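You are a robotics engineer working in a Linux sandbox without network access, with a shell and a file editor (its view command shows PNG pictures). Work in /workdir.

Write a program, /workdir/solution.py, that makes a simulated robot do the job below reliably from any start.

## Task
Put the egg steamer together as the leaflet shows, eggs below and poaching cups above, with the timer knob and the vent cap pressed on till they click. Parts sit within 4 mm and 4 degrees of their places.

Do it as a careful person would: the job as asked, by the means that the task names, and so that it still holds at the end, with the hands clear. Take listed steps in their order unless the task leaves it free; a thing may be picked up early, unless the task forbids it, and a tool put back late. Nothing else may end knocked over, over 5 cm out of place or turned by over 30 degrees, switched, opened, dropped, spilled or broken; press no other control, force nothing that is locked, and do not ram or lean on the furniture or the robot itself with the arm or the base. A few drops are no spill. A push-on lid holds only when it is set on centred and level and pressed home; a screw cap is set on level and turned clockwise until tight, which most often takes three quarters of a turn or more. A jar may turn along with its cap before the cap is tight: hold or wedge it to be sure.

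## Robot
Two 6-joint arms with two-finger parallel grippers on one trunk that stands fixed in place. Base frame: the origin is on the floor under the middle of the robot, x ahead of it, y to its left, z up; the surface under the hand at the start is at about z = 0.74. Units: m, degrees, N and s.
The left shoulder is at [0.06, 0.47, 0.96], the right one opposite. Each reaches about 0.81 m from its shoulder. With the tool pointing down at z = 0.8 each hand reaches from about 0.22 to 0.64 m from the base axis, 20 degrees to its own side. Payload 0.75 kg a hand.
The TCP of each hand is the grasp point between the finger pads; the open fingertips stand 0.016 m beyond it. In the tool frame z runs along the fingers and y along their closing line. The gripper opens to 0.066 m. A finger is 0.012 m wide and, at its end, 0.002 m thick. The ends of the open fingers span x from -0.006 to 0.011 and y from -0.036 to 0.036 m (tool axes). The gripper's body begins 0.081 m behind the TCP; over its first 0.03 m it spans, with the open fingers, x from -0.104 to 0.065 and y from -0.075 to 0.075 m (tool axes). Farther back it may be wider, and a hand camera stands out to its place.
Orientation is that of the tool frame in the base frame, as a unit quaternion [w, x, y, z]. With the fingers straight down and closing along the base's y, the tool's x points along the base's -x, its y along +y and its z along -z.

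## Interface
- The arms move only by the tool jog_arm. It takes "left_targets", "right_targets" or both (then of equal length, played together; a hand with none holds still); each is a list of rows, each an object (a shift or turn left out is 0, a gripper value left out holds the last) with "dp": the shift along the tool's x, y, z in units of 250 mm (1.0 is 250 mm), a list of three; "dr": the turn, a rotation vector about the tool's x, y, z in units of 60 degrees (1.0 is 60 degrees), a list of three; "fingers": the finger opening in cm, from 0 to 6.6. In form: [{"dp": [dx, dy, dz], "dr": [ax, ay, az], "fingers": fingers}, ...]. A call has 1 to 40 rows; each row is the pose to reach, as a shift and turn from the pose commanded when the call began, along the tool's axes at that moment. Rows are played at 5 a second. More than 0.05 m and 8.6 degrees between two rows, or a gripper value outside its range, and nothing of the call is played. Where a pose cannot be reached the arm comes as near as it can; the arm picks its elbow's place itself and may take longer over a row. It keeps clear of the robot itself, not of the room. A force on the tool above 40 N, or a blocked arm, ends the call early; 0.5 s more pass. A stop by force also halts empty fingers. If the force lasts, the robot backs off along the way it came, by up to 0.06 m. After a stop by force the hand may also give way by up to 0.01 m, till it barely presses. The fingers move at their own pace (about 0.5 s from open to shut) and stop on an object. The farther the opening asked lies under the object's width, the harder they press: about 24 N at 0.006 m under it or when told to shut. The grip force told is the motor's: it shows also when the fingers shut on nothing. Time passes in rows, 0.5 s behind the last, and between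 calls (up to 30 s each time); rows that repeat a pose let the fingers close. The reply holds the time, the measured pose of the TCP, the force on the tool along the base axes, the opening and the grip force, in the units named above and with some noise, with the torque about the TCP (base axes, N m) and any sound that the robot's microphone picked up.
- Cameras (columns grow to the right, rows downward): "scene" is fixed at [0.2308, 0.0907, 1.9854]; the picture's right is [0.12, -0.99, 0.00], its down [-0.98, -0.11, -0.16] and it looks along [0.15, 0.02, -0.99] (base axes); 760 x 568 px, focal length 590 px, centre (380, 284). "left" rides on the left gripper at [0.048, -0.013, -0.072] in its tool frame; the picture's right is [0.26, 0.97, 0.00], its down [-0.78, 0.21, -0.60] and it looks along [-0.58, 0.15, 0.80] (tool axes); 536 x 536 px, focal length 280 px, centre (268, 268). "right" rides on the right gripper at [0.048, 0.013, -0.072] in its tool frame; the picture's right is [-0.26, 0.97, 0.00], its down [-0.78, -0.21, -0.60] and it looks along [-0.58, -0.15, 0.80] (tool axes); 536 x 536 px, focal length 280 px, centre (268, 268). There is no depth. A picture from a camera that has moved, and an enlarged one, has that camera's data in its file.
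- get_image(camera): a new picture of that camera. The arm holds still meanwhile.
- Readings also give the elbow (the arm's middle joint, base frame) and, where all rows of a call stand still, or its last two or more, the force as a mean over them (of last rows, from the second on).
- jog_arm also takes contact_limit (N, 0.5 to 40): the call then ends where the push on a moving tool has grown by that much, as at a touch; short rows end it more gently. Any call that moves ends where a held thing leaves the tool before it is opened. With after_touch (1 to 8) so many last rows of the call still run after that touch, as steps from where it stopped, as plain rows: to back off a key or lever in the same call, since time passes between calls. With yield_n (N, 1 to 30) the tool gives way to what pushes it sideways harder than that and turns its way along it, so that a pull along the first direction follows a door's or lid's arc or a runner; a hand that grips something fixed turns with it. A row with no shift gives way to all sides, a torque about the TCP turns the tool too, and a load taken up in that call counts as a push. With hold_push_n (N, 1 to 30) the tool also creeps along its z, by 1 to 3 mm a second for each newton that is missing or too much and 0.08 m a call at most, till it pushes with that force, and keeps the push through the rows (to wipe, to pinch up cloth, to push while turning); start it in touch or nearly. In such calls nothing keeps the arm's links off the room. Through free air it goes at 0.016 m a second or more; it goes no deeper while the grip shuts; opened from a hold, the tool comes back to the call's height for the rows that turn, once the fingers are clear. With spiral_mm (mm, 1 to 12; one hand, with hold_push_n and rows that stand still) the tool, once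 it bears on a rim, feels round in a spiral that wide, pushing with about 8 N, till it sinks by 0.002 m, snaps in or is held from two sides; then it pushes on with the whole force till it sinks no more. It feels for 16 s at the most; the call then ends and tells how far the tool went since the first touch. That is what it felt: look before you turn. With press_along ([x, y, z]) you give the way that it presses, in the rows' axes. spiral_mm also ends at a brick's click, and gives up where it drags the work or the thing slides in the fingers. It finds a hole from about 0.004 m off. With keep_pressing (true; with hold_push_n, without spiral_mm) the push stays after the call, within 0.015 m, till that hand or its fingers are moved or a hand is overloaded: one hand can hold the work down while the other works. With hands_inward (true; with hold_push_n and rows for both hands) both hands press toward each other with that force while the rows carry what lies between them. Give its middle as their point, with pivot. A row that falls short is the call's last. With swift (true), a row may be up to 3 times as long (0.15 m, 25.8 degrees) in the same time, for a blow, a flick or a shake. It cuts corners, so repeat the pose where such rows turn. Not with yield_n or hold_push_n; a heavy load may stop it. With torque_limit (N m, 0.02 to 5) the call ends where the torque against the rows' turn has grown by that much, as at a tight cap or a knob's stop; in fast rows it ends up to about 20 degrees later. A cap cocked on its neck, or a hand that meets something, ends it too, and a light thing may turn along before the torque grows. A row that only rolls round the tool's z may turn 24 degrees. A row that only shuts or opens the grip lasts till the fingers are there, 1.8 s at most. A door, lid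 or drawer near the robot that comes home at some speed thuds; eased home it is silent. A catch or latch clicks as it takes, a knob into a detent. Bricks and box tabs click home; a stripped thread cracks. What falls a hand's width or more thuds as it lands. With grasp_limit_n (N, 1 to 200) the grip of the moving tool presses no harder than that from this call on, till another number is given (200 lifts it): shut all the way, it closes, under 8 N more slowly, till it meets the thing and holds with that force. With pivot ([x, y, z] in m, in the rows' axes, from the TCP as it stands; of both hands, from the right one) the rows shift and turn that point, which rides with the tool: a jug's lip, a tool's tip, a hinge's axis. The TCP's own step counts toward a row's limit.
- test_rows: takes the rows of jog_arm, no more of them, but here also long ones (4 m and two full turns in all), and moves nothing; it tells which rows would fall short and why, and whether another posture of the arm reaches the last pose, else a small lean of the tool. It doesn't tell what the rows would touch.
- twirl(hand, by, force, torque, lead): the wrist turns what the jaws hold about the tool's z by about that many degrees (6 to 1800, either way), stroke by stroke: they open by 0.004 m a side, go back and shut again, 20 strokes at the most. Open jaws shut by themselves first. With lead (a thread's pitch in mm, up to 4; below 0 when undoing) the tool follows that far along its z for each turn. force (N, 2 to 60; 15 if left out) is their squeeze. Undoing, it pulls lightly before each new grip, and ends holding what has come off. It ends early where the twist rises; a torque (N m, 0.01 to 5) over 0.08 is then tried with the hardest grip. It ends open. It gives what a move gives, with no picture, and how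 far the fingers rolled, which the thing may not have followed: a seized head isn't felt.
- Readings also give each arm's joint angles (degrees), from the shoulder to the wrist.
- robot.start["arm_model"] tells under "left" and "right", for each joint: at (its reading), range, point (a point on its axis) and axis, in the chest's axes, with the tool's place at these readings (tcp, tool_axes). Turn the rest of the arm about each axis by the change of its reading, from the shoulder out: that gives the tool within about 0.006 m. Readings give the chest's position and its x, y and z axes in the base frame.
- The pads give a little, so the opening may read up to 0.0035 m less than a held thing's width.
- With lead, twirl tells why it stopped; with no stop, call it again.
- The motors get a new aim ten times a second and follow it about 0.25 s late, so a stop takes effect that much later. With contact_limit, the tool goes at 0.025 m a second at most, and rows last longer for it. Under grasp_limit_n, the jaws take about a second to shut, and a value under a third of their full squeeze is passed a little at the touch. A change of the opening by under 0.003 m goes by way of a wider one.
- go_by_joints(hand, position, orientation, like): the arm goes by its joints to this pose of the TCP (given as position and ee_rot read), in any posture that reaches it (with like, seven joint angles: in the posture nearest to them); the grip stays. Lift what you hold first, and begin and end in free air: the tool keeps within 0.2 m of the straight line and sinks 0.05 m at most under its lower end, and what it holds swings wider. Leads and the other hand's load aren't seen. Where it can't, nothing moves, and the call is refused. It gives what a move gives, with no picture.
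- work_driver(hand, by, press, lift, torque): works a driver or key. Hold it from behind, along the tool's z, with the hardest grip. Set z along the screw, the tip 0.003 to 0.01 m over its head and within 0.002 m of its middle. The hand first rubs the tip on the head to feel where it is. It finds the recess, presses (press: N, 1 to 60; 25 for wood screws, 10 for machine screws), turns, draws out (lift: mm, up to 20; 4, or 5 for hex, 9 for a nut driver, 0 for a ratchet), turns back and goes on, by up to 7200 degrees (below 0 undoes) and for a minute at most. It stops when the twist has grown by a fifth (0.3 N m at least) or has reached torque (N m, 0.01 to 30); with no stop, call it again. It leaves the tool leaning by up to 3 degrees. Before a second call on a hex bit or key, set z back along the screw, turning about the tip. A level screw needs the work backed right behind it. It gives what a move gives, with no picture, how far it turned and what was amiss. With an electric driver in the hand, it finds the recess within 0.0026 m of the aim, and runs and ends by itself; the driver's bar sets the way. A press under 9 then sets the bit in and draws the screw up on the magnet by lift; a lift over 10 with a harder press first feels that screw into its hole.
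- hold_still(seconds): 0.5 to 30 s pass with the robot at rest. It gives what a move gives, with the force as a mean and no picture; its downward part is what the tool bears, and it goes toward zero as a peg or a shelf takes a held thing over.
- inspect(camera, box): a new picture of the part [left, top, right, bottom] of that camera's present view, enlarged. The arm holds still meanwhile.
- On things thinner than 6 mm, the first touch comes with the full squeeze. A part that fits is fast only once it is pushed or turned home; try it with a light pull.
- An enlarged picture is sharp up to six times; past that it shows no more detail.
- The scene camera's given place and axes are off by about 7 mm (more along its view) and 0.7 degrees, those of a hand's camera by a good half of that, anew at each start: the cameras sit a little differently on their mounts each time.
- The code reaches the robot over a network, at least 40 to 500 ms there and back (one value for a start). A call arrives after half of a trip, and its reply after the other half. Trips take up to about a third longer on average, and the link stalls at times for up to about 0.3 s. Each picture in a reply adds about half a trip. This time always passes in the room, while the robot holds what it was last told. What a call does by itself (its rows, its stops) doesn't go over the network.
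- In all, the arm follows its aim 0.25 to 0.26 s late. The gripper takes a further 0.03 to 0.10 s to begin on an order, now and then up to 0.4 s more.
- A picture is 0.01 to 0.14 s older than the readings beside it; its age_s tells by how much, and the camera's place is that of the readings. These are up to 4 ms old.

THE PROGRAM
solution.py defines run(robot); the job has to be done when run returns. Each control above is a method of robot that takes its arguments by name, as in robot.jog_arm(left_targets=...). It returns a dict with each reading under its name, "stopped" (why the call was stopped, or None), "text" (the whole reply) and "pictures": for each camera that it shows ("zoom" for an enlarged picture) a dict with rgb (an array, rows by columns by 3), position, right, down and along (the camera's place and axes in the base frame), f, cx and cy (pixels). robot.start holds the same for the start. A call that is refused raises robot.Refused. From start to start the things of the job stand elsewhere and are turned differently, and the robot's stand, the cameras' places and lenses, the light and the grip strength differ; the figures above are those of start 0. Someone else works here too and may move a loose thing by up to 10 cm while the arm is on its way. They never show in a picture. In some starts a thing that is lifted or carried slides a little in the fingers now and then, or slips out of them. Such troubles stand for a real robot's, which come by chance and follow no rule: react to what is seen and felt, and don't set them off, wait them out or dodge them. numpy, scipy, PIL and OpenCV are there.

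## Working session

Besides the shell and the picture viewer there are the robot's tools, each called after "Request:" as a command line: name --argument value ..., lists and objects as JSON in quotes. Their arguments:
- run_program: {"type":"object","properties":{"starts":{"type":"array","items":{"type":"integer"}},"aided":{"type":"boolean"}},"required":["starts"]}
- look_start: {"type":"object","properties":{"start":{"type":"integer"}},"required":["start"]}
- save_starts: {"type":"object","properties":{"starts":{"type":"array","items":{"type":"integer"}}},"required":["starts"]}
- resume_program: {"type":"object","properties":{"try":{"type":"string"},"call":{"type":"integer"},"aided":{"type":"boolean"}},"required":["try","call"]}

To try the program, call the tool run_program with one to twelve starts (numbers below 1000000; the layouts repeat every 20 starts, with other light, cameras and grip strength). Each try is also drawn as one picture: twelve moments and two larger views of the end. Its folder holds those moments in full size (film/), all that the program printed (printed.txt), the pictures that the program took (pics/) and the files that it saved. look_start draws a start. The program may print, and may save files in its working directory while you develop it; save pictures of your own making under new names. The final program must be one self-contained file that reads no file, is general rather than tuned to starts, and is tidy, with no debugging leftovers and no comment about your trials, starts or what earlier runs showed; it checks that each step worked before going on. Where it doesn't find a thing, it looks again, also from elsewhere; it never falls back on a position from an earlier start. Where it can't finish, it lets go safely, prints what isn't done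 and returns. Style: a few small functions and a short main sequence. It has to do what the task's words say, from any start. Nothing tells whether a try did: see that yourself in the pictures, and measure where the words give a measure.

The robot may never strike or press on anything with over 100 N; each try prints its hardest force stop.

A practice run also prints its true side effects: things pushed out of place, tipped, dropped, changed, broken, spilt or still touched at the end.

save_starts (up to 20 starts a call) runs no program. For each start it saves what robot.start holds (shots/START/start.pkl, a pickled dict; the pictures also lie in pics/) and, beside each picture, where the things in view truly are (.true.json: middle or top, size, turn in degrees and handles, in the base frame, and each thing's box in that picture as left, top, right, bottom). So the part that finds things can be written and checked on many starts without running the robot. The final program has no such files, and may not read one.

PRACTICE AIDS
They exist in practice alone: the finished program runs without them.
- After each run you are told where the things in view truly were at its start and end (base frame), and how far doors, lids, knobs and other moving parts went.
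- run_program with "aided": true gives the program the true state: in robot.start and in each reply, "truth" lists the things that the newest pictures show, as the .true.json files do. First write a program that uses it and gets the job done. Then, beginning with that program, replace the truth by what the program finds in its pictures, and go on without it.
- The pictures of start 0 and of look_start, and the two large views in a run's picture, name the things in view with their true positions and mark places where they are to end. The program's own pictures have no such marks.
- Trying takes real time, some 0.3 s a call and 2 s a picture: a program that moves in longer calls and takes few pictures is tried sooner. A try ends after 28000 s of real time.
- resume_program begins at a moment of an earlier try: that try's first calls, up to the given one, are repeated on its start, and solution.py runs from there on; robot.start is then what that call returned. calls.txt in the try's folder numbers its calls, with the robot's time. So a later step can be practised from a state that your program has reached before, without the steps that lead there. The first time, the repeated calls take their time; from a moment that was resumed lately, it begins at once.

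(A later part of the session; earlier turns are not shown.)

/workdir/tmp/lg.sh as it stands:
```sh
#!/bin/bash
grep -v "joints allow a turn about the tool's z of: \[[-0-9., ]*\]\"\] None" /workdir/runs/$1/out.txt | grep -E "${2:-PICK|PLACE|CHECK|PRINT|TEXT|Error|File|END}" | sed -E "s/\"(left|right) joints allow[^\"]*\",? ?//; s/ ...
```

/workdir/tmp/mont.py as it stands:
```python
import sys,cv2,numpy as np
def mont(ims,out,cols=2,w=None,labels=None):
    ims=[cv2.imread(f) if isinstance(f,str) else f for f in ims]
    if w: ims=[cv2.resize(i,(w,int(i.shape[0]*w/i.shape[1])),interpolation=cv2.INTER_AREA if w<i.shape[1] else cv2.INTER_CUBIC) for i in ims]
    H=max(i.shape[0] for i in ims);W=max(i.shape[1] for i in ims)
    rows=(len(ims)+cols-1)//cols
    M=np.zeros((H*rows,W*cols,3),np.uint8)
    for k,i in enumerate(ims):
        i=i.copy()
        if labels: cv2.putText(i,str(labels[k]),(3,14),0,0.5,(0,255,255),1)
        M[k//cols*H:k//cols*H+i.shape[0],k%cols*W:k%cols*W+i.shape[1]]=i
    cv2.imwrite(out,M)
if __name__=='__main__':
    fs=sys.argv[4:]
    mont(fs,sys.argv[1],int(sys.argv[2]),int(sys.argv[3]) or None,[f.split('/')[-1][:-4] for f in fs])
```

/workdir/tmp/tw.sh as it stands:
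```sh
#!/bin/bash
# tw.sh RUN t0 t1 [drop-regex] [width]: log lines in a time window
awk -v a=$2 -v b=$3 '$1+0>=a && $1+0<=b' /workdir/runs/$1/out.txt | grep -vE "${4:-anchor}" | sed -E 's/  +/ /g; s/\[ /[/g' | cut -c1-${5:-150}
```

```bash
cd /workdir; tmp/lg.sh 022_start56 'PRINT|STEP|Setback|CHECK|PLACE|PICK|SLIDE|shove' 150 | awk '$1>900'
```

```text
 909.8 PLACE egg seat [540. -46. 786.] tilt 0 lean 18 call 456
 946.4 CHECK egg True [1. 2.1 1.5 3.4 0.5]
 946.4 PRINT forced test
 946.4 SLIDE rack [-1.7 1.1 0. ] -1.7 by [0. 0.] call 482
 968.1 shove 1 [0.2 0.4 0. ] [-0.1 0.1 -4.5] -> [0.1 0.3 0.1] [0.4 0.1 -0.4] F [4.1, 3.9, 6.0]
 979.3 CHECK egg False [1.6 4.1 3.7 3.6 2.2]
 979.3 PICK egg right [631. -16. 814.] tilt 3 lean 42 call 500 cpu 222
1008.7 PLACE egg seat [631. -15. 786.] tilt 0 lean 39 call 506
1044.8 CHECK egg False [1.1 1.3 5.7 2.5 7.1]
1044.8 PICK egg right [598. -65. 814.] tilt 4 lean 47 call 539 cpu 240
1074.9 PLACE egg seat [599. -65. 786.] tilt 0 lean 45 call 546
1104.1 CHECK egg False [1.6 1.5 11. 2.8]
1104.1 PICK egg right [599. -65. 814.] tilt 8 lean 41 call 572 cpu 253
1131.0 PLACE egg seat [600. -64. 786.] tilt 0 lean 33 call 579
1168.1 CHECK egg True [0.9 1.2 2.2 2.6]
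1168.1 PICK egg left [538. 9. 814.] tilt 5 lean 29 call 606 cpu 265
1190.1 PLACE egg seat [539. 10. 786.] tilt 0 lean 24 call 612
1223.5 CHECK egg True [0.9 1.2 2.2 2.2 0.6]
1223.5 SLIDE rack [-1.9 1.2 0. ] 3.1 by [2. -1.2] call 636
1251.6 shove 7 [-2. 0.9 -0. ] [0. -0.1 2.7] -> [-0.4 0.1 -0.2] [-0.1 0. 0.2] F [0.4, 1.6, 3.2]
1263.0 CHECK egg False [0.9 1.2 4.5 2.3 4.9]
1263.0 PICK egg right [598. -66. 815.] tilt 3 lean 42 call 663 cpu 287
1290.8 PLACE egg seat [598. -66. 786.] tilt 0 lean 39 call 670
1316.9 CHECK egg True [1.4 1.2 3.5 2.2]
1316.9 PICK egg left [543. 10. 815.] tilt 3 lean 24 call 690 cpu 296
1338.5 PLACE egg seat [542. 11. 786.] tilt 0 lean 27 call 696
1373.9 CHECK egg True [1.6 1.2 3.1 2.5 1.9]
1373.9 STEP egg rack [-0.3 0.1] 0.1 pics 348
1373.9 PICK ring left [620. 404. 779.] tilt 0 lean 32 call 723 cpu 308
1395.8 PLACE ring seat [583. -19. 798.] tilt 0 lean 32 call 730
1429.1 CHECK ring True [0.5]
1429.1 STEP ring rack [-0.2 0.1] 0.1 ring [-0.1 0.3] 0.0 pics 360
1429.1 PICK tier right [415. -407. 767.] tilt 0 lean 36 call 751 cpu 315
1451.5 PLACE tier seat [583. -18. 851.] tilt 0 lean 36 call 758
1487.8 CHECK tier True [0.7]
1487.8 STEP tier tier [0.2 -0.5] -0.1 rack [-0.2 0.1] 0.1 ring [-0.5 -0.4] 0.0 pics 372
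1487.8 PICK cup right [312. 85. 761.] tilt 27 lean 25 call 780 cpu 325
1513.4 PLACE cup seat [633. -20. 862.] tilt 0 lean 48 call 788
1547.6 CHECK cup True [0.9]
1547.6 PICK cup left [408. 214. 760.] tilt 22 lean 11 call 808 cpu 332
1566.9 PLACE cup seat [584. 31. 862.] tilt 0 lean 33 call 814
1596.7 CHECK cup True [0.9 0.9]
1596.7 PICK cup right [333. -9. 765.] tilt 0 lean 24 call 834 cpu 339
1618.5 PLACE cup seat [583. -69. 862.] tilt 0 lean 24 call 841
1657.6 CHECK cup True [1. 1.1 1. ]
1657.6 PICK cup left [478. 109. 755.] tilt 0 lean 30 call 867 cpu 348
1677.0 PLACE cup seat [533. -19. 862.] tilt 0 lean 30 call 873
1699.8 PRINT Setback: a pose is out of reach
1710.7 CHECK cup True [1. 1. 0.9 0.8]
1710.7 PRINT forced test
1710.7 SLIDE tier [0.2 -0.5 0. ] -0.0 by [0. 2.] call 895
1731.4 shove 2 [0.3 -1.8 0. ] [-0.1 0. 3.4] -> [-0.4 -0.1 0.1] [-0.1 0.2 -0.1] F [-3.8, -4.4, 2.3]
1742.5 CHECK cup True [1. 1.1 0.9 0.8]
1742.5 SLIDE tier [0.5 1.9 0. ] -3.3 by [-0.3 -1.8] call 910
1767.7 shove 6 [0.6 1.8 0. ] [-0.1 0.1 -3.4] -> [-0. 0.2 -0.1] [-0. 0. 0.1] F [-2.7, 4.5, 1.2]
1779.1 CHECK cup True [0.9 1. 1. 0.8]
1779.1 STEP cup tier [1. 0.5] -0.2 rack [-0.3 0.1] 0.1 ring [-0.5 -0.4] 0.0 pics 430
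1779.1 PICK lid right [628. -330. 794.] tilt 0 lean 40 call 930 cpu 366
1800.8 PLACE lid seat [584. -18. 862.] tilt 0 lean 40 call 937
1853.4 CHECK lid True [1.]
1853.4 STEP lid tier [-2.4 -1.4] -0.1 rack [-0.3 0.1] 0.1 lid [-1.5 -1.9] -0.0 ring [-0.5 -0.4] 0.0 pics 448
1853.4 PICK cap left [426. 77. 757.] tilt 3 lean 0 call 969 cpu 409
1906.3 PLACE cap rest [425. 79. 762.] tilt 0 lean 3 call 976
1949.9 PICK cap left [424. 81. 757.] tilt 1 lean 1 call 999 cpu 451
1993.8 PLACE cap rest [423. 145. 762.] tilt 0 lean 0 call 1005
2030.3 PICK cap left [422. 145. 758.] tilt 2 lean 1 call 1023 cpu 490
2072.6 PLACE cap rest [425. 79. 762.] tilt 0 lean 3 call 1029
2110.2 PICK cap left [424. 81. 758.] tilt 2 lean 2 call 1048 cpu 530
2151.8 PLACE cap rest [423. 145. 762.] tilt 0 lean 0 call 1054
2186.7 PICK cap left [421. 145. 758.] tilt 2 lean 1 call 1072 cpu 570
2219.5 PRINT Setback: the cap is not where it was
2230.5 PICK cap left [421. 147. 758.] tilt 2 lean 1 call 1082 cpu 599
2266.6 PRINT Setback: the cap is not where it was
2277.7 PICK cap left [421. 145. 758.] tilt 2 lean 1 call 1092 cpu 634
2315.3 PRINT Setback: the cap is not where it was
2326.0 PICK cap left [421. 146. 758.] tilt 2 lean 2 call 1102 cpu 667
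2372.3 PLACE cap rest [423. 145. 762.] tilt 0 lean 0 call 1108
2410.5 PICK cap left [422. 146. 758.] tilt 3 lean 0 call 1126 cpu 717
2459.9 PLACE cap rest [425. 79. 762.] tilt 0 lean 3 call 1133
2510.9 PRINT Setback: the cap does not come to sit right
2514.4 PICK cap left [425. 80. 757.] tilt 3 lean 0 call 1160 cpu 778
2573.3 PLACE cap rest [425. 79. 762.] tilt 0 lean 3 call 1167
2621.0 PICK cap left [425. 79. 758.] tilt 2 lean 1 call 1186 cpu 830
2658.5 PRINT Setback: the cap is not where it was
2669.4 PICK cap left [425. 79. 757.] tilt 2 lean 1 call 1196 cpu 863
2707.1 PRINT Setback: the cap is not where it was
2717.9 PICK cap left [425. 79. 758.] tilt 2 lean 1 call 1206 cpu 895
2755.6 PRINT Setback: the cap is not where it was
2766.4 PICK cap left [425. 79. 758.] tilt 1 lean 1 call 1216 cpu 932
2803.9 PRINT Setback: the cap is not where it was
2814.8 PICK cap left [425. 79. 758.] tilt 2 lean 2 call 1226 cpu 966
2852.3 PRINT Setback: the cap is not where it was
2863.1 PICK cap left [425. 81. 758.] tilt 3 lean 0 call 1236 cpu 999
2908.7 PLACE cap rest [423. 145. 762.] tilt 0 lean 3 call 1242
2948.0 PICK cap left [423. 145. 758.] tilt 3 lean 0 call 1261 cpu 1050
2994.3 PLACE cap rest [362. -33. 750.] tilt 0 lean 3 call 1267
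3040.6 PICK cap right [362. -32. 758.] tilt 1 lean 38 call 1289 cpu 1075
3065.8 PLACE cap seat [582. -21. 947.] tilt 0 lean 39 call 1297
3115.7 PRINT Setback: the cap does not come to sit right
3119.3 CHECK cap True [1.3]
3157.1 CHECK cap True [1.1]
3157.1 PRINT forced test
3157.1 SLIDE lid [-1.7 -2. 0. ] -0.0 by [0. 5.] call 1345
3182.3 shove 7 [2.8 -2.6 -0. ] [-0. -0.2 -0. ] -> [0.6 -1.3 -0.3] [-0.1 0.1 -0. ] F [0.4, -3.5, 2.6]
3193.4 CHECK cap True [1.2]
3193.4 SLIDE lid [-5. 2.1 0. ] -0.0 by [5.9 -1.6] call 1365
3217.8 shove 7 [-4.8 1. -0. ] [-0. -0. -0.] -> [-0.9 0.6 -0.2] [0.3 0.1 -0.2] F [-1.4, -0.5, 3.0]
3229.1 CHECK cap True [1.4]
3229.1 STEP cap tier [-2.3 -1.3] -0.1 rack [-0.3 0.1] 0.1 lid [-1.1 2.1] 0.0 ring [-0.5 -0.4] 0.0 pics 629
3229.1 PRINT The steamer is assembled.
```

```bash
cd /workdir; python3 tmp/mont.py tmp/m2.png 4 400 runs/022_start56/d203* runs/022_start56/d207* runs/022_start56/d209* runs/022_start56/d213*; cat dev/c_parts.py
```

```text
# ---------------------------------------------------------------- the kit and the hand

TABLE = 740.0
BOARD = 10.0
WELL, SPINDLE = (128, 34), (128, -30)
RACK_HOLES = polar(50, 18 + 72 * np.arange(5))[:, :2]
TIER_POCKETS = polar(50, 90 * np.arange(4))[:, :2]
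HOLDER_HOLES = [(0, 66 * k) for k in range(-2, 3)]
EGG_SINK = 9.7
ARC = np.linspace(0, np.pi, 41)
EGG_PROFILE = np.c_[21.2 * np.sin(ARC) * (1 + 0.088 * np.cos(ARC)), 28.5 * (1 - np.cos(ARC))]


def frame_lines(xs, ys, z, cue):
    return ([line((x, ys[0], z), (x, ys[1], z), cue, (s, 0, 0)) for x, s in zip(xs, (-1, 1))]
            + [line((xs[0], y, z), (xs[1], y, z), cue, (0, s, 0)) for y, s in zip(ys, (-1, 1))])


def base_shape():
    bowl = Lathe([(0, 3), (91, 3), (91, 65), (86.3, 65), (86.3, 58), (77.7, 58), (77.7, 40.5), (0, 40.5)])
    edges = [rim(91, 65, LIGHTER), hole(86.3, 65, LIGHTER), hole(77.7, 58, ANY), rim(77.7, 40.5, ANY),
             rim(91, 3, ANY), flanks(91, 3, 65, ANY)]
    details = frame_lines((68, 162), (-62, 62), 34, LIGHTER)[1:] + frame_lines((68, 162), (-62, 62), 3, ANY)[1:]
    return Shape([bowl, box((80, 162), (-62, 62), (3, 34)), rod(2.7, 30, 44.2, SPINDLE)], edges,
                 details + [hole(19.15, 34, LIGHTER, WELL)], [rod(19.15, 22, 40, WELL)])


def handle_edges(foot, head, top):
    return [flanks(5.8, foot, head, ANY), contour([(8.8, head), (8.8, top - 1.2), (7.6, top)], ANY, 60)]


def rack_shape():
    body = Lathe([(0, 12), (76, 12), (76, 16), (5.8, 16), (5.8, 48.8), (8.8, 48.8), (8.8, 61.7), (0, 61.7)])
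    details = handle_edges(16, 48.8, 61.7) + [hole(16.8, z, ANY, at) for at in RACK_HOLES for z in (12.2, 16)]
    return Shape([body, *[rod(3, 0, 13, at[:2]) for at in polar(67, 54 + 72 * np.arange(5))]],
                 [contour([(76, 12.2), (76, 16)], ANY, 160)], details, [rod(16.8, -5, 25, at) for at in RACK_HOLES])


def tier_shape():
    body = Lathe([(0, 0), (80.7, 0), (80.7, 7), (91, 7), (91, 18), (86.2, 18), (86.2, 11), (78.5, 11),
                  (78.5, 17), (5.8, 17), (5.8, 42), (8.8, 42), (8.8, 56), (0, 56)])
    edges = [rim(91, 18, LIGHTER), hole(86.2, 18, LIGHTER), rim(78.5, 17, LIGHTER), rim(91, 7, ANY)]
    details = handle_edges(17, 42, 56) + [hole(21.3, 17, LIGHTER, at) for at in TIER_POCKETS]
    return Shape([body], edges, details, [rod(21.3, 11, 25, at) for at in TIER_POCKETS])


def ring_shape():
    edges = [rim(r, z, GREYER, (0, out)) for r in (82, 85) for z, out in ((0, -1), (60, 1))]
    return Shape([Lathe([(82, 0), (85, 0), (85, 60), (82, 60)])], edges + [flanks(85, 0, 60, GREYER)], clear=True)


def lid_shape():
    def dome(radius, top):
        return [(radius, 0), *np.c_[radius * np.cos(ARC[:19]), 30.3 + (top - 30.3) * np.sin(ARC[:19])]]
    body = Lathe(dome(85, 68) + [(15.7, 67), (15.7, 85), (6.2, 85), (6.2, 93), (0, 93), (0, 64)] + dome(82, 64)[::-1])
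    edges = [contour(dome(85, 68), GREYER, 200), rim(81.6, 0, GREYER, (0, -1)),
             contour([(15.7, 66.8), (15.7, 85)], ANY), contour([(6.2, 85), (6.2, 92), (5.2, 93)], ANY, 40)]
    return Shape([body], edges, clear=True)


def vessel_shape(foot, lip, height, cue):
    body = Lathe([(0, 0), (foot, 0), (lip, height), (lip - 1.5, height), (foot - 1.5, 2), (0, 2)])
    profile = [(foot - 1.4, 0), (foot + 0.1, 1.6), (lip, height - 0.7), (lip - 0.5, height)]
    return Shape([body], [contour(profile, cue, 130), hole(lip - 1.5, height - 0.2, LIGHTER)])


def button_shape(radius, height, cue):
    profile = [(radius, 0), (radius, height - 1.2), (radius - 1.2, height)]
    return Shape([Lathe([(0, 0), *profile, (0, height)])], [contour(profile, cue)], [rim(radius - 0.4, height - 0.4, ANY)])


def tray_shape():
    edges = frame_lines((-31, 31), (-165, 165), 22, ANY) + frame_lines((-100, 31), (-272.5, 165.5), BOARD, ANY)
    return Shape([box((-31, 31), (-165, 165), (-22, 22)), box((-100, 31), (-272.5, 165.5), (-22, BOARD))],
                 edges + [hole(16.8, 22, LIGHTER, at) for at in HOLDER_HOLES],
                 cuts=[rod(16.8, BOARD, 30, at) for at in HOLDER_HOLES])


def leaflet_shape():
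    sides = [line((0, y, 4.5), (110, y, 195), GREYER, (0, y, 0)) for y in (-210, 210)]
    return Shape([Block([(0, -3, 150, -210, 210), (262, 148, 152, -210, 210)], 200)],
                 [line((0, -210, 4.5), (0, 210, 4.5), GREYER, (-1, 0, 0)), *sides], clear=True)


SHAPES = {
    "base": base_shape(), "rack": rack_shape(), "tier": tier_shape(), "ring": ring_shape(), "lid": lid_shape(),
    "beaker": vessel_shape(17.8, 20, 60, BLUER), "cup": vessel_shape(19.4, 23.9, 30, REDDER),
    "knob": button_shape(17.9, 20.2, ANY), "cap": button_shape(14, 16, REDDER),
    "egg": Shape([Lathe(EGG_PROFILE)], [contour(EGG_PROFILE, ANY)]), "tray": tray_shape(),
    "board": Shape([box((-194, 194), (-99, 99), (-22, BOARD))], frame_lines((-194, 194), (-99, 99), BOARD, LIGHTER)),
    "leaflet": leaflet_shape(),
    "trunk": Shape([box((-100, 190), (-600, 600), (600, 840), 600)], clear=True),
    "clutter": Shape([box((200, 720), (-620, 620), (TABLE, TABLE + 105), 600)], clear=True),
}
MIDDLE = {"base": 50, "rack": 20, "tier": 17, "ring": 30, "lid": 45, "beaker": 30, "cup": 15, "knob": 10,
          "cap": 8, "egg": 28, "tray": 15, "board": 10, "leaflet": 5, "trunk": 0, "clutter": 0}
PUSH_ON = ("knob", "cap")
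SYMMETRY = {"base": 360, "rack": 72, "tier": 90, "tray": 360, "board": 180, "leaflet": 360}  # all others are round

FINGER_TIP = 15.5
FINGER_SLANT = 0.085
FINGER_SECTIONS = ((FINGER_TIP, -2.3, 8.2, 2), (-40, -22.5, 20, 24), (-54, -28, 28, 26.5), (-73, -21, 21, 26.5))
HAND_BOXES = (((-26, 26), (-78, 78), (-105, -71)), ((26, 67), (-26, 26), (-93, -68)),
              ((-114, -60), (-24, 24), (-140, -88)), ((-60, 22), (-20, 20), (-140, -100)),
              ((-44, 44), (-37, 37), (-245, -138)))
LINK_SHAPE = Shape([box((-32, 32), (-38, 38), (-30, 330), 40)])


@functools.cache
def fingers_shape(opening):
    return Shape([Block([(z, x0, x1, side * (opening / 2 + FINGER_SLANT * (FINGER_TIP - z)), side * (opening / 2 + back))
                         for z, x0, x1, back in FINGER_SECTIONS], 7) for side in (-1, 1)])


@functools.cache
def hand_shape(opening):
    return Shape(fingers_shape(opening).solids + [box(*spans, 15) for spans in HAND_BOXES])
```

View /workdir/tmp/m2.png

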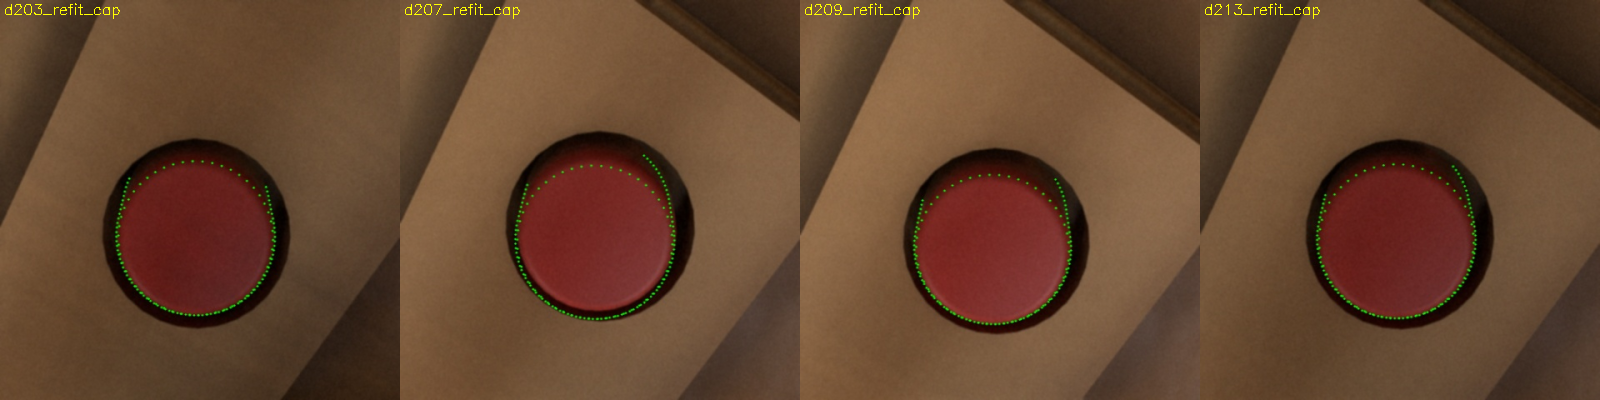

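```bash
cd /workdir; tmp/tw.sh 022_start51 1384 1480 'anchor|sunk' 170 | head -50; grep TRUE runs/022_start51/out.txt | grep -E "egg|rack"| sed -E 's/  +/ /g'
```

```text
1385.0 refit egg True 0.73 [81. 59. 74.] moved [0.2 -1.6 0.1 -0.2 -1.2 -0. ] err [0.5 -0.4 0.6] tilt 3.8/4 [371, 372, 373] d143
1385.0 misfit [-0.6 0.3 -0.1] tilt 3.9
1385.0 refit egg True 0.78 [86. 67. 77.] moved [0.7 -1.7 0. -0.8 -0. 0. ] err [0.1 -0. 0.6] tilt 0.8/1 [371, 372, 373] d144
1385.0 misfit [0.5 0.3 -0.1] tilt 0.7
1385.0 refit egg True 0.76 [88. 74. 61.] moved [-0.1 -0.8 0.3 -3.4 -6.9 0. ] err [0.4 -0.2 0.3] tilt 7.4/7 [371, 372, 373] d145
1385.0 misfit [-1.6 2.3 -0.2] tilt 7.5
1385.0 refit egg True 0.77 [86. 65. 77.] moved [0.6 -1.8 -0. -1.4 -0.2 0. ] err [-0.2 0.2 0.7] tilt 1.5/1 [371, 372, 373] d146
1385.0 misfit [0.5 -0.6 -0.1] tilt 1.4
1385.0 CHECK egg False [5.4 1. 10.5 1.9]
1385.0 identify egg [611.7 -6.7 814.2] 0.73 [81. 58. 74.] err [0.4 -0.4 0.9] tilt 3.9/4 [375, 376, 377] d147
1385.0 identify egg [572.1 36.8 814. ] 0.75 [88. 73. 60.] err [0.3 -0.2 0.7] tilt 7.1/7 [378, 379, 380] d148
1385.0 PICK egg right [612. -7. 814.] tilt 4 lean 40 call 802 cpu 340
1425.8 refit egg True 0.76 [76.] moved [-0.1 0.1 0.5 0. -0.2 -0. ] [381] d149
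1428.8 land 1 miss [0.2 -0.4 0.1] q [41. 63. 35. -9. 42. 14.]
1431.5 grip 0 ->39.1 15.8
1433.3 PLACE egg rest [411. 93. 752.] tilt 0 lean 36 call 808
1436.4 TEXT 809 jog_arm ['stopped in row 8 (right hand): the held thing left the tool; the commanded pose is now the measured one'] stopped in row 8 (right hand): the hel
1436.4 PRINT Setback: stopped in row 8 (right hand): the held thing left the tool; the commanded pose is now the measured one
1436.4 withdraw from [583. -2.1 924.6] F [-7.3, -6.4, 0.3]
1446.7 identify egg [414.2 164.1 779.1] 0.20 [31. 19. 9.] err [-153.7 129.2 -35.3] tilt 142.4/7 [383, 384, 385] d150
1446.7 identify egg [768.8 50.1 759.5] 0.31 [43. 23. 25.] err [154.9 50.1 -51.9] tilt 74.8/78 [386, 387, 388] d151
1446.7 identify egg [614.5 -2.9 811.7] 0.72 [75. 64. 75.] err [0.5 -0.2 0. ] tilt 78.1/78 [389, 390, 391] d152
1446.7 refit egg True 0.75 [86. 67. 67.] moved [1.1 0.6 -0.1 0.1 -0.6 0. ] err [0.2 0.6 0.6] tilt 0.8/1 [392, 393, 394] d153
1446.7 misfit [0.3 0.3 -0.1] tilt 0.9
1446.7 refit egg True 0.77 [87. 65. 76.] moved [0.7 -1.3 -0. -1. -0.4 0. ] err [-0.5 1. 0.7] tilt 1.1/1 [392, 393, 394] d154
1446.7 misfit [0.6 -0.2 -0.1] tilt 0.9
1446.7 CHECK egg True [1.2 1.3]
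1446.7 PRINT Setback: the egg is out of reach
1446.7 withdraw from [380.6 534.8 1075.7] F [0.0, -0.2, -0.7]
1476.9 withdraw from [386.4 -526.1 1070.8] F [0.0, 0.2, -0.2]
1478.5 identify base [562.7 -12.7 790. ] 0.67 [74. 54. 71.] err [0.1 0.1 2.1] tilt 0.1/0 [396, 397, 398] d155
1478.5 identify tier [408.5 -410. 767.5] 0.85 [88. 83. 85.] err [-1.8 2.4 -0. ] tilt 0.1/0 [399, 400, 401] d156
1478.5 identify lid [610. -447.6 795.6] 0.56 [58. 54. 0.] err [-2.9 0.9 0.9] tilt 0.2/0 [402, 403, 404] d157
1478.5 identify ring [594.5 423.9 779.7] 0.32 [33. 36. 26.] err [3.3 0.5 0. ] tilt 0.4/0 [405, 406, 407] d158
1478.5 identify cup [426.1 -236.5 766.1] 0.52 [45. 54. 58.] err [-1.6 1.6 0.8] tilt 0.5/0 [408, 409, 410] d159
1478.5 identify cup [317.1 80.4 766. ] 0.52 [52. 63. 41.] err [1. 2.1 0.8] tilt 0.2/0 [411, 412, 413] d160
1478.5 identify cup [296.2 -30.8 761.2] 0.53 [55. 52. 52.] err [0.5 2.2 0.8] tilt 20.4/21 [414, 415, 416] d161
1478.5 identify cup [294. 155.3 760.9] 0.51 [53. 52. 46.] err [2. 2.3 0.6] tilt 20.5/21 [417, 418, 419] d162
1478.5 identify cap [678.7 -239.7 749.7] 0.80 [82. 76. 0.] err [-1.9 0.8 1.7] tilt 1.0/0 [420, 421, 422] d163
1478.5 identify egg [614.6 -2.9 812.1] 0.72 [74. 64. 75.] err [0.5 -0.2 0.3] tilt 78.2/78 [423, 424, 425] d164
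1478.5 identify egg [413.8 -102.3 780.5] 0.64 [64. 76. 52.] err [-0.1 1. 0.8] tilt 8.3/9 [426, 427, 428] d165
1478.5 identify egg [570.2 36.9 813.9] 0.77 [88. 74. 61.] err [0.3 -0.1 0.4] tilt 8.0/7 [429, 430, 431] d166
1478.5 refit egg True 0.75 [86. 69. 69.] moved [0. -0. -0. 0.2 -0.1 0. ] err [0.2 0.6 0.6] tilt 0.8/1 [432, 433, 434] d167
1478.5 misfit [0.2 0.3 -0.1] tilt 0.9
1478.5 refit egg True 0.77 [87. 65. 77.] moved [0. -0. 0. 0.2 -0.1 -0. ] err [-0.5 0.9 0.7] tilt 0.9/1 [432, 433, 434] d168
1478.5 misfit [0.5 -0.3 -0.1] tilt 0.8
1478.5 CHECK egg True [1.2 1.1]
1478.5 PRINT Setback: the egg is out of reach
1478.5 withdraw from [380.5 534.7 1076.1] F [-0.5, -0.9, -0.5]
1580.4 TRUE rack [ 0.4 -0.2 40.1] tilt 0 yaw -67
1580.4 TRUE egg [ 80.5 -154.6 11.5] tilt 9 yaw 142
1580.4 TRUE egg [46.5 19.4 45.5] tilt 1 yaw 190
1580.4 TRUE egg [-49.1 10.4 45.5] tilt 7 yaw -61
1580.4 TRUE egg [ 33.6 -36.9 45.5] tilt 1 yaw -53
1580.4 TRUE egg [-6.8 52.3 43.5] tilt 78 yaw 55
```

```bash
cd /workdir; for n in 41 43 46 52 57; do echo == $n; grep -B3 -A1 "a pose is out of reach" runs/022_start$n/out.txt | sed -E 's/  +/ /g' | cut -c1-140; done; echo; grep -B8 -A1 "missed the cap" runs/022_start59/out.txt | sed -E 's/  +/ /g' | cut -c1-140
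```

```text
== 41
 997.7 sunk [ 1.5 -0.5 2.5] F [2.9, -1.8, 1.2]
 997.7 down [ 1.5 -0.5 1.7] [0.1 0.3 0.1]
1000.6 grip 60 ->60.1 0.1
1000.6 PRINT Setback: a pose is out of reach
1000.6 withdraw from [614.4 99.2 820. ] F [-1.7, 0.8, 1.2]
== 43
1636.2 sunk [-0.1 -0.6 -2.5] F [3.1, -3.3, 3.5]
1636.2 down [-0.1 -0.6 -0.5] [ 0.4 0.3 -0.1]
1637.5 grip 47 ->46.7 0.1
1637.5 PRINT Setback: a pose is out of reach
1637.5 withdraw from [568.4 127. 966.7] F [-0.5, -1.2, 1.2]
== 46
1505.2 refit cap True 0.62 [65. 0. 58.] moved [ -2.6 -2.3 2.7 8.4 -12.1 -0.5] err [-0.6 0.3 -0.4] tilt 14.7/16 [395, 396, 397] d134
1505.2 aim miss [-2.1 -1.1 26.9] [ 8.5 -12. -0.1]
1505.2 land 0 miss [-2.1 -0.8 14.9] q [29. 44. 41. 3. 62. -5.]
1505.2 PRINT Setback: a pose is out of reach
1505.2 withdraw from [ 634.7 -143.4 999.7] F [12.5, 5.9, 2.5]
== 52
1548.7 sunk [-0.1 0.3 -2.7] F [5.3, -3.1, 1.9]
1548.7 down [-0.1 0.3 -0.7] [ 0. 0.3 -0.1]
1549.9 grip 59 ->58.8 0.0
1549.9 PRINT Setback: a pose is out of reach
1549.9 withdraw from [664.9 154.9 894.3] F [-7.2, 4.4, -1.0]
== 57
1780.3 sunk [0.1 0.2 0.5] F [0.3, 0.5, 1.0]
1780.3 down [ 0.1 0.2 -0.3] [-0. 0.3 -0.2]
1781.8 grip 65 ->64.7 0.0
1781.8 PRINT Setback: a pose is out of reach
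1781.8 withdraw from [620.9 -21.8 893.2] F [-3.2, -3.3, 1.1]
--
2108.6 sunk [ 1.5 2.3 -0.2] F [4.1, 3.3, 2.9]
2108.6 down [ 1.5 2.3 -1. ] [-0.3 0.2 -0. ]
2110.1 grip 50 ->49.9 0.1
2110.1 PRINT Setback: a pose is out of reach
2110.1 withdraw from [574.5 -20.4 946.6] F [5.4, 5.0, 4.6]
--
2316.8 grip 0 ->30.7 33.4
2326.8 shove 7 [-0.4 7.9 -0. ] [-0. -0.1 -0. ] -> [-1.3 0.4 0.3] [0.3 0.5 0. ] F [-4.6, 7.3, 1.4]
2328.3 grip 50 ->49.9 0.5
2328.3 PRINT Setback: a pose is out of reach
2328.3 withdraw from [564.1 -19.9 941.9] F [0.5, 2.7, 1.8]

1788.7 CHECK lid True [0.3]
1788.7 STEP lid tier [-0.2 0.5] 0.2 rack [-0.2 0.8] -1.0 lid [-0.1 0.2] -0.0 ring [-0.2 0.8] -0.0 pics 455
1788.7 PICK cap right [ 703. -269. 748.] tilt 1 lean 34 call 978 cpu 369
1801.9 refit cap True 0.64 [64.] moved [ 0.2 0.4 -0.4 -1.1 0.9 0. ] [457] d163
1810.6 land 4 miss [1. 1.1 4.7] q [ 13. 61. 52. 16. 36. 157.]
1812.0 sunk [ 6.3 3.3 12.3] F [-2.9, -0.6, 10.9]
1813.3 grip 0 ->0.0 25.6
1814.5 grip 47 ->46.5 0.1
1814.5 PRINT Setback: the fingers missed the cap
1814.5 withdraw from [ 704.4 -268.2 769.9] F [3.4, -0.3, 9.7]
```

```bash
cd /workdir; tmp/lg.sh 022_start41 'PRINT|STEP|Setback|CHECK|PLACE|PICK|SLIDE|shove' 150 | sed -E 's/ call [0-9]+.*//' | head -120
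```

```text
 198.3 PICK egg left [322. 173. 779.] tilt 1 lean 1
 255.1 PLACE egg rest [419. 49. 752.] tilt 0 lean 0
 280.0 PICK knob right [554. -142. 750.] tilt 1 lean 17
 302.2 PLACE knob seat [547. -59. 774.] tilt 0 lean 18
 336.0 CHECK knob True [1.]
 362.7 CHECK knob True [0.5]
 362.7 STEP knob pics 117
 362.7 PICK beaker right [350. -60. 781.] tilt 0 lean 33
 383.1 PLACE beaker seat [611. -60. 762.] tilt 0 lean 33
 412.4 CHECK beaker True [1.6]
 412.4 STEP beaker pics 129
 412.4 PICK rack left [370. 459. 769.] tilt 7 lean 17
 430.9 PLACE rack seat [579. 69. 780.] tilt 0 lean 24
 465.5 CHECK rack True [0.4]
 465.5 STEP rack rack [0.4 -0.3] -0.2 pics 141
 465.5 PICK egg left [419. 182. 782.] tilt 0 lean 36
 484.3 PLACE egg seat [629. 68. 786.] tilt 0 lean 36
 534.5 CHECK egg True [2.1]
 534.5 PICK egg right [418. 49. 780.] tilt 3 lean 47
 556.4 PLACE egg seat [595. 21. 786.] tilt 0 lean 45
 586.0 CHECK egg True [2.1 0.6]
 586.0 PICK egg left [517. 199. 761.] tilt 88 lean 38
 606.2 PLACE egg seat [538. 39. 786.] tilt 0 lean 51
 642.9 CHECK egg False [7.9 2.1 0.8]
 642.9 PICK egg left [537. 39. 814.] tilt 6 lean 27
 668.4 PLACE egg seat [538. 39. 786.] tilt 0 lean 21
 697.4 CHECK egg True [0.7 2. 0.4]
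 697.4 PICK egg left [610. 277. 761.] tilt 89 lean 3
 718.7 PLACE egg rest [420. 209. 786.] tilt 95 lean 8
 746.7 CHECK egg True [0.5 2. 0.5]
 746.7 PICK egg left [418. 182. 779.] tilt 94 lean 40
 770.0 PLACE egg seat [595. 116. 787.] tilt 0 lean 54
 822.0 CHECK egg True [0.7 0.7 1.8 0.6]
 822.0 SLIDE base [0. 0. 0.] -0.0 by [0.1 38. ]
 857.8 shove 7 [0.4 -38.1 -0. ] [-0. -0. -0.] -> [-2.5 -0.7 0. ] [0.5 0.4 -0.3] F [-8.6, -5.4, 5.8]
 866.5 CHECK egg False [5.7 3.3 4. 19.4]
 866.5 PICK egg left [572. 56. 813.] tilt 14 lean 17
 913.0 PLACE egg rest [420. 247. 752.] tilt 0 lean 30
 945.8 CHECK egg False [14.2 8. ]
 945.8 PICK egg left [614. 99. 815.] tilt 6 lean 26
 974.8 PLACE egg seat [615. 99. 785.] tilt 0 lean 21
1000.6 PRINT Setback: a pose is out of reach
1010.2 CHECK egg True [1.7]
1010.2 PICK egg left [420. 250. 780.] tilt 10 lean 8
1030.2 PLACE egg seat [572. 59. 786.] tilt 0 lean 18
1061.7 CHECK egg True [1.8 1.6]
1061.7 PICK egg left [588. 151. 815.] tilt 10 lean 8
1084.0 PLACE egg seat [590. 152. 786.] tilt 0 lean 15
1121.4 CHECK egg False [4.3 14.7 4.1]
1121.4 PICK egg left [612. 102. 814.] tilt 12 lean 20
1162.0 PLACE egg rest [420. 181. 752.] tilt 0 lean 9
1189.1 PICK egg left [571. 59. 814.] tilt 3 lean 23
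1216.3 PLACE egg seat [614. 100. 786.] tilt 0 lean 24
1246.5 CHECK egg True [0.4]
1246.5 PICK egg left [520. 85. 814.] tilt 5 lean 34
1273.3 PLACE egg seat [571. 60. 786.] tilt 0 lean 36
1304.9 CHECK egg True [3.4 0.6]
1304.9 PICK egg left [588. 154. 814.] tilt 3 lean 21
1322.7 PLACE egg seat [589. 154. 786.] tilt 0 lean 18
1357.8 CHECK egg False [3.5 4.8 1.4]
1357.8 PICK egg left [588. 154. 815.] tilt 3 lean 15
1381.5 PLACE egg seat [588. 154. 786.] tilt 0 lean 18
1418.9 CHECK egg True [3.6 1. 1.8]
1418.9 PICK egg left [419. 182. 780.] tilt 1 lean 4
1439.0 PLACE egg seat [518. 89. 786.] tilt 0 lean 3
1467.0 CHECK egg True [3.5 1.2 1.6 2.2]
1467.0 PICK egg right [467. -74. 763.] tilt 71 lean 6
1489.3 PLACE egg rest [380. -82. 773.] tilt 95 lean 20
1514.0 CHECK egg True [3.6 1.3 1.6 1.8]
1514.0 PICK egg left [352. -85. 770.] tilt 89 lean 47
1539.3 PLACE egg seat [528. 146. 786.] tilt 0 lean 42
1570.8 CHECK egg False [3.6 3.8 1.5 0.8 1.9]
1570.8 PICK egg left [528. 146. 815.] tilt 3 lean 9
1592.6 PLACE egg seat [528. 146. 786.] tilt 0 lean 6
1626.2 CHECK egg True [4. 1.9 1.5 1. 1.7]
1626.2 SLIDE rack [-0.9 1.4 0. ] 1.9 by [1. -1.5]
1651.3 shove 7 [-0.7 1.6 -0. ] [-0.1 -0.1 1.4] -> [1.1 0.4 -0. ] [0.1 -0.2 0.1] F [5.4, -3.2, 7.1]
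1661.0 CHECK egg False [5.9 1.1 5.3 5.6 2. ]
1661.0 PICK egg left [572. 59. 815.] tilt 4 lean 18
1693.0 PLACE egg seat [572. 60. 787.] tilt 0 lean 18
1737.8 CHECK egg True [0.7 1. 1.9]
1737.8 PICK egg left [589. 155. 815.] tilt 4 lean 14
1760.2 PLACE egg seat [588. 154. 787.] tilt 0 lean 17
1796.3 CHECK egg False [5. 10.9 5.2 1.9]
1796.3 PICK egg left [572. 61. 815.] tilt 4 lean 18
1827.0 PLACE egg seat [572. 61. 787.] tilt 0 lean 18
1861.1 CHECK egg True [1.7 2.3]
1861.1 PICK egg left [585. 155. 815.] tilt 3 lean 15
1881.8 PLACE egg seat [585. 156. 787.] tilt 0 lean 18
1908.9 CHECK egg True [1.8 2.8 2.3]
1908.9 PICK egg left [519. 88. 815.] tilt 4 lean 8
1929.7 PLACE egg seat [519. 87. 787.] tilt 0 lean 6
1971.2 CHECK egg True [1.2 2.2 3.5 1.6]
1971.2 PICK egg left [526. 144. 814.] tilt 8 lean 7
1995.6 PLACE egg seat [528. 147. 787.] tilt 0 lean 6
2032.6 CHECK egg True [1.4 3.9 2.5 3.3 2.4]
2032.6 STEP egg rack [-1.5 1.8] 1.2 pics 540
2032.6 PICK ring left [602. 422. 781.] tilt 0 lean 4
2052.8 PLACE ring seat [565. 109. 798.] tilt 0 lean 4
2088.0 CHECK ring True [0.9]
2088.0 STEP ring rack [-1.5 1.8] 1.2 ring [-0.3 0.6] -0.0 pics 555
2088.0 PICK tier right [411. -288. 767.] tilt 0 lean 64
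2107.8 PLACE tier seat [564. 110. 851.] tilt 0 lean 64
2144.7 CHECK tier True [1.]
2144.7 STEP tier tier [-0.5 1. ] -0.3 rack [-1.5 1.8] 1.2 ring [-0.7 -0. ] -0.0 pics 567
2144.7 PICK cup left [350. 14. 766.] tilt 1 lean 26
2165.7 PLACE cup seat [613. 101. 862.] tilt 0 lean 27
2207.4 CHECK cup True [0.8]
2207.4 PICK cup left [530. 281. 757.] tilt 1 lean 20
2225.8 PLACE cup seat [555. 61. 862.] tilt 0 lean 21
2255.3 CHECK cup True [0.8 1.1]
2255.3 PICK cup left [351. 92. 767.] tilt 1 lean 8
2274.1 PLACE cup seat [574. 160. 862.] tilt 0 lean 9
2309.4 CHECK cup True [0.9 0.8 1.1]
2309.4 PICK cup left [288. 255. 762.] tilt 85 lean 5
2330.5 PLACE cup rest [477. 408. 769.] tilt 81 lean 9
2362.1 CHECK cup True [0.9 0.8 1.1]
2362.1 PICK cup left [479. 423. 773.] tilt 81 lean 48
2380.5 PLACE cup seat [515. 120. 862.] tilt 0 lean 33
2410.8 CHECK cup True [0.9 0.8 1.1 0.7]
```

```bash
cd /workdir; tmp/tw.sh 022_start59 1788 1850 'anchor' 150 | head -30; tmp/lg.sh 022_start50 'SLIDE|shove' 170
```

```text
1788.7 identify cap [703.2 -269.4 747.6] 0.49 [19. 24. 74.] err [0.1 -0.2 -0.2] tilt 1.2/0 [450, 451, 452] d161
1788.7 refit lid True 0.47 [52. 47. 43.] moved [-0.1 0. -1.1 -0.2 -0.5 0. ] err [-0.9 -0.2 0.3] tilt 0.1/0 [453, 454, 455] d162
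1788.7 misfit [-0.4 -0.1 -0.1] tilt 0.2
1788.7 CHECK lid True [0.3]
1788.7 STEP lid tier [-0.2 0.5] 0.2 rack [-0.2 0.8] -1.0 lid [-0.1 0.2] -0.0 ring [-0.2 0.8] -0.0 pics 455
1788.7 PICK cap right [703. -269. 748.] tilt 1 lean 34 call 978 cpu 369
1801.9 refit cap True 0.64 [64.] moved [0.2 0.4 -0.4 -1.1 0.9 0. ] [457] d163
1810.6 land 4 miss [1. 1.1 4.7] q [13. 61. 52. 16. 36. 157.]
1812.0 sunk [6.3 3.3 12.3] F [-2.9, -0.6, 10.9]
1813.3 grip 0 ->0.0 25.6
1814.5 grip 47 ->46.5 0.1
1814.5 PRINT Setback: the fingers missed the cap
1814.5 withdraw from [704.4 -268.2 769.9] F [3.4, -0.3, 9.7]
1825.3 identify cap [700.3 -269.8 748.1] 0.50 [20. 25. 75.] err [-0.8 0.4 0.3] tilt 1.2/0 [459, 460, 461] d164
1825.3 PICK cap right [700. -270. 748.] tilt 1 lean 28 call 995 cpu 372
1833.0 refit cap True 0.69 [69.] moved [0.5 -0.2 -0.7 -0.3 -0.4 -0. ] [462] d165
1838.0 land 2 miss [-0.4 -0.6 -0.4] q [16. 64. 44. 2. 45. 0.]
1839.3 sunk [-0.4 0.3 1.9] F [-6.9, -2.0, 2.1]
1840.5 grip 0 ->26.9 33.6
1842.4 PLACE cap seat [562. -117. 947.] tilt 0 lean 27 call 1002
1848.5 refit cap True 0.64 [59. 60. 74.] moved [-0.3 0.9 -0.2 -1.4 0.6 0. ] err [-0.8 -0.7 0. ] tilt 1.4/1 [463, 464, 465] d166
1848.5 aim miss [-3.1 1. 22.1] [-1.2 0.7 0. ]
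 639.4 SLIDE base [0. 0. 0.] -0.0 by [-9.9 -36.8] call 347
 679.8 shove 7 [9.8 36.5 0. ] [-0. 0. -0.] -> [-11. -8.4 -0.7] [-0.5 0.4 -1.2] F [7.7, -11.5, 2.9]
```

```bash
cd /workdir/tmp; cat e1.py; ls ../runs/022_start41 | grep -v '^d[0-9]'; for n in 41 42 43 46 50 52 55 56 57 59; do echo == $n; grep TRUE ../runs/022_start$n/out.txt | sed -E 's/  +/ /g; s/^ *[0-9.]+ TRUE //; s/\[ /[/' | tr '\n' ';' | cut -c1-700; echo; done
```

```text
from runlog import *
for name in sys.argv[1:]:
    R=Run(name);H={}
    for e in R.V.values():
        if e['camera']!='scene' or not e['truth']: continue
        for t in e['truth']:
            if t['name']=='brown egg' and abs(t['centre'][2]-.8143)<.0016:
                key=next((k for k in H if norm(np.array(k)-t['centre'][:2])<.012),tuple(t['centre'][:2]));h=H.setdefault(key,[])
                if not h or h[-1][1]!=t.get('tilt'): h.append((round(e['t']),t.get('tilt')))
                last=e['t']
    print(name,round(last))
    for k,h in H.items(): print('  ',k,' '.join('%d:%s'%x for x in h))
calls.txt
film
film.png
log.pkl
out.txt
pics
printed.txt
solution.py
== 41
base [35.5 0. -2. ] tilt 0 yaw 0;rack [-1.6 -2.5 40.1] tilt 0 yaw 145;egg [-49.9 12.4 46.5] tilt 2 yaw -7;egg [27.7 -42. 46.5] tilt 1 yaw 252;egg [-3.2 47. 45.5] tilt 3 yaw 167;egg [45.2 13.9 46.5] tilt 0 yaw 184;egg [-31. -43.2 46.5] tilt 3 yaw 278;ring [-0.8 -1.3 58. ] tilt 0 yaw 38;tier [-1.8 -1.5 111. ] tilt 0 yaw 89;cup [-2.2 -51.3 122. ] tilt 0 yaw 44;cup [48.8 -0.7 122. ] tilt 0 yaw 257;cup [-51.6 -1.1 122. ] tilt 0 yaw 10;cup [-0.6 49.5 122. ] tilt 0 yaw -16;lid [-1. -0.3 121.5] tilt 0 yaw 71;beaker [127.3 32.4 22. ] tilt 0 yaw 242;cap [-1. -0.3 207. ] tilt 0 yaw 228;

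== 42
base [35.5 0. -2. ] tilt 0 yaw 0;rack [0.5 1. 40.1] tilt 0 yaw 144;egg [0.5 51. 45.5] tilt 1 yaw 13;egg [47.5 17. 45.5] tilt 1 yaw 23;egg [29.5 -39. 45.5] tilt 1 yaw 194;egg [-47.5 17. 46.5] tilt 1 yaw 61;egg [-29.5 -39. 45.5] tilt 1 yaw 255;ring [0.5 1. 58. ] tilt 0 yaw 253;tier [-0.5 -1. 111. ] tilt 0 yaw 180;cup [-50.5 0. 122. ] tilt 0 yaw 33;cup [0.5 50. 122. ] tilt 0 yaw 145;cup [49.5 0. 122. ] tilt 0 yaw 0;cup [0.5 -50. 122. ] tilt 0 yaw 76;lid [-0.5 0. 121.5] tilt 0 yaw -30;beaker [128.5 34. 22. ] tilt 0 yaw 125;cap [-0.5 0. 207. ] tilt 0 yaw -17;

== 43
base [35.5 0. -2. ] tilt 0 yaw 0;rack [-1.5 1. 40.1] tilt 0 yaw 1;egg [-30.5 -41. 46.5] tilt 2 yaw 90;egg [-49.5 15. 45.5] tilt 1 yaw -5;egg [-2.5 51. 45.5] tilt 1 yaw 258;egg [45.5 17. 46.5] tilt 3 yaw 48;egg [28.5 -39. 45.5] tilt 0 yaw 95;ring [0.5 0. 58. ] tilt 0 yaw 200;tier [-0.5 1. 111. ] tilt 0 yaw 0;cup [-0.5 51. 122. ] tilt 0 yaw 40;cup [-50.5 1. 122. ] tilt 0 yaw 167;cup [0.5 -49. 122. ] tilt 0 yaw 115;cup [50.5 1. 122. ] tilt 0 yaw -61;lid [0.5 -1. 121.5] tilt 0 yaw 44;beaker [127.5 34. 22. ] tilt 0 yaw 221;cap [0.5 -1. 207. ] tilt 0 yaw 148;

== 46
base [35.5 -0. -2. ] tilt 0 yaw 0;rack [2.4 -0.7 40.1] tilt 0 yaw 144;egg [49.5 14.1 46.5] tilt 1 yaw 251;egg [31.6 -41.8 45.5] tilt 1 yaw 103;egg [-27.6 -41.7 46.5] tilt 1 yaw 162;egg [-45.7 14.7 46.5] tilt 1 yaw 145;egg [2.9 49.4 45.5] tilt 1 yaw 345;ring [0.4 -0.6 58. ] tilt 0 yaw 191;tier [0.4 -0.6 111. ] tilt 0 yaw 270;cup [-0.1 -50.6 122. ] tilt 0 yaw 321;cup [49.5 -1. 122. ] tilt 0 yaw 214;cup [-0.1 49.6 122. ] tilt 0 yaw 230;cup [-49.9 -3. 122. ] tilt 0 yaw 202;lid [1.4 0.4 121.5] tilt 0 yaw 192;beaker [129.2 35.5 22. ] tilt 0 yaw 15;cap [1.4 0.4 207. ] tilt 0 yaw 127;

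== 50
base [35.5 0. -2. ] tilt 0 yaw 0;rack [-1.8 0.8 40.1] tilt 0 yaw 0;egg [-49. 16.4 45.5] tilt 1 yaw -41;egg [-2.1 50.5 45.5] tilt 3 yaw 220;egg [-31.6 -40. 46.5] tilt 2 yaw -6;egg [27.1 -40.2 45.5] tilt 2 yaw -23;egg [46.2 16.5 45.5] tilt 0 yaw -69;ring [-0. -0.5 58. ] tilt 0 yaw 110;tier [-1. -0.3 111. ] tilt 0 yaw -90;cup [-0.9 -50.9 122. ] tilt 0 yaw -72;cup [-50.6 -0.5 122. ] tilt 0 yaw -10;cup [48.5 -1. 122. ] tilt 0 yaw 121;cup [-1.2 49.4 122. ] tilt 0 yaw 230;lid [-0.3 -2.4 121.5] tilt 0 yaw -10;beaker [129.1 34.8 22. ] tilt 0 yaw 247;cap [-0.3 -2.4 207. ] tilt 0 yaw 40;

== 52
base [35.5 0. -2. ] tilt 0 yaw 0;rack [-1.5 0.4 40.1] tilt 0 yaw 72;egg [-30.8 -39.2 46.5] tilt 3 yaw -69;egg [-1.4 50.4 45.5] tilt 0 yaw 266;egg [45.2 16.2 46.5] tilt 2 yaw 144;egg [-48.8 16.5 46.5] tilt 2 yaw 200;egg [28.2 -39.1 45.5] tilt 1 yaw 158;ring [-0.5 0.4 58. ] tilt 0 yaw 222;tier [-0.5 0.4 111. ] tilt 0 yaw 90;cup [-50.5 0.5 122. ] tilt 0 yaw 214;cup [-1.4 50.4 122. ] tilt 0 yaw 144;cup [49.5 0.2 122. ] tilt 0 yaw -13;cup [-0.6 -49.6 122. ] tilt 0 yaw 269;lid [-0.5 1.4 121.5] tilt 0 yaw 63;beaker [126.9 33.6 22. ] tilt 0 yaw -60;cap [-0.5 1.4 207. ] tilt 0 yaw 57;

== 55
base [35.5 0. -2. ] tilt 0 yaw 0;rack [0.6 2.7 40.1] tilt 0 yaw -217;egg [30.3 -39.7 46.5] tilt 4 yaw -262;egg [-46. 18.6 45.5] tilt 1 yaw 13;egg [-28.8 -37.5 45.5] tilt 1 yaw -230;egg [1.8 52.8 46.5] tilt 1 yaw -161;egg [48.4 17.7 45.5] tilt 2 yaw -158;ring [0.5 1.7 58. ] tilt 0 yaw -52;tier [-1.5 1.9 111. ] tilt 0 yaw -270;cup [-50.9 1. 122. ] tilt 0 yaw 68;cup [50.8 2.4 122. ] tilt 0 yaw -50;cup [-1.4 51.1 122. ] tilt 0 yaw -34;cup [0.2 -48.6 122. ] tilt 0 yaw 16;lid [-1.5 1.9 121.5] tilt 0 yaw -207;beaker [128.5 33.5 22. ] tilt 0 yaw -244;cap [-1.5 1.9 207. ] tilt 0 yaw -2;

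== 56
base [35.5 0. -2. ] tilt 0 yaw 0;rack [0.5 0. 40.1] tilt 0 yaw 0;egg [29.5 -41. 45.5] tilt 0 yaw 131;egg [-28.5 -41. 45.5] tilt 1 yaw -66;egg [48.5 15. 45.5] tilt 2 yaw 246;egg [-47.5 15. 45.5] tilt 1 yaw 41;egg [0.5 50. 45.5] tilt 0 yaw 239;ring [-0.5 -1. 58. ] tilt 0 yaw 97;tier [-0.5 -1. 111. ] tilt 0 yaw -90;cup [-50.5 -2. 122. ] tilt 0 yaw -63;cup [-0.5 -51. 122. ] tilt 0 yaw 37;cup [49.5 0. 122. ] tilt 0 yaw 128;cup [-1.5 48. 122. ] tilt 0 yaw 144;lid [-2.5 -1. 121.5] tilt 0 yaw 145;beaker [128.5 34. 22. ] tilt 0 yaw -70;cap [-2.5 -1. 207. ] tilt 0 yaw 210;

== 57
base [35.5 0. -2. ] tilt 0 yaw 0;rack [-2.5 -1. 40.1] tilt 0 yaw -72;egg [-49.5 15. 45.5] tilt 1 yaw 76;egg [-1.5 50. 45.5] tilt 3 yaw -50;egg [45.5 15. 46.5] tilt 1 yaw 177;egg [26.5 -42. 45.5] tilt 1 yaw -14;egg [-32.5 -41. 45.5] tilt 2 yaw 76;ring [-2.5 -1. 58. ] tilt 0 yaw 200;tier [-1.5 -1. 111. ] tilt 0 yaw -1;cup [-52.5 0. 122. ] tilt 0 yaw -58;cup [-2.5 -50. 122. ] tilt 0 yaw -10;cup [47.5 -1. 122. ] tilt 0 yaw -1;cup [-1.5 49. 122. ] tilt 0 yaw 223;lid [0.5 -2. 121.5] tilt 0 yaw -45;beaker [128.5 32. 22. ] tilt 0 yaw -49;cap [0.5 -2. 207. ] tilt 0 yaw 144;

== 59
base [35.5 0. -2. ] tilt 0 yaw 0;rack [-1.5 -0.4 40.1] tilt 0 yaw 142;egg [46.7 13.8 45.5] tilt 0 yaw 183;egg [-48.2 16.5 45.5] tilt 1 yaw 12;egg [26.8 -40.9 45.5] tilt 1 yaw 83;egg [-32.2 -39.8 45.5] tilt 3 yaw 200;egg [0.4 49.6 45.5] tilt 2 yaw 156;ring [-0.5 0.6 58. ] tilt 0 yaw -18;tier [-0.5 0.6 111. ] tilt 0 yaw 90;cup [-1.6 50.7 122. ] tilt 0 yaw 9;cup [-1.4 -50.4 122. ] tilt 0 yaw 118;cup [-50.5 0.5 122. ] tilt 0 yaw 89;cup [49.5 0.8 122. ] tilt 0 yaw 0;lid [-0.5 0.6 121.5] tilt 0 yaw 36;beaker [128.1 33.4 22. ] tilt 0 yaw 85;cap [-0.5 0.6 207. ] tilt 0 yaw -52;
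```

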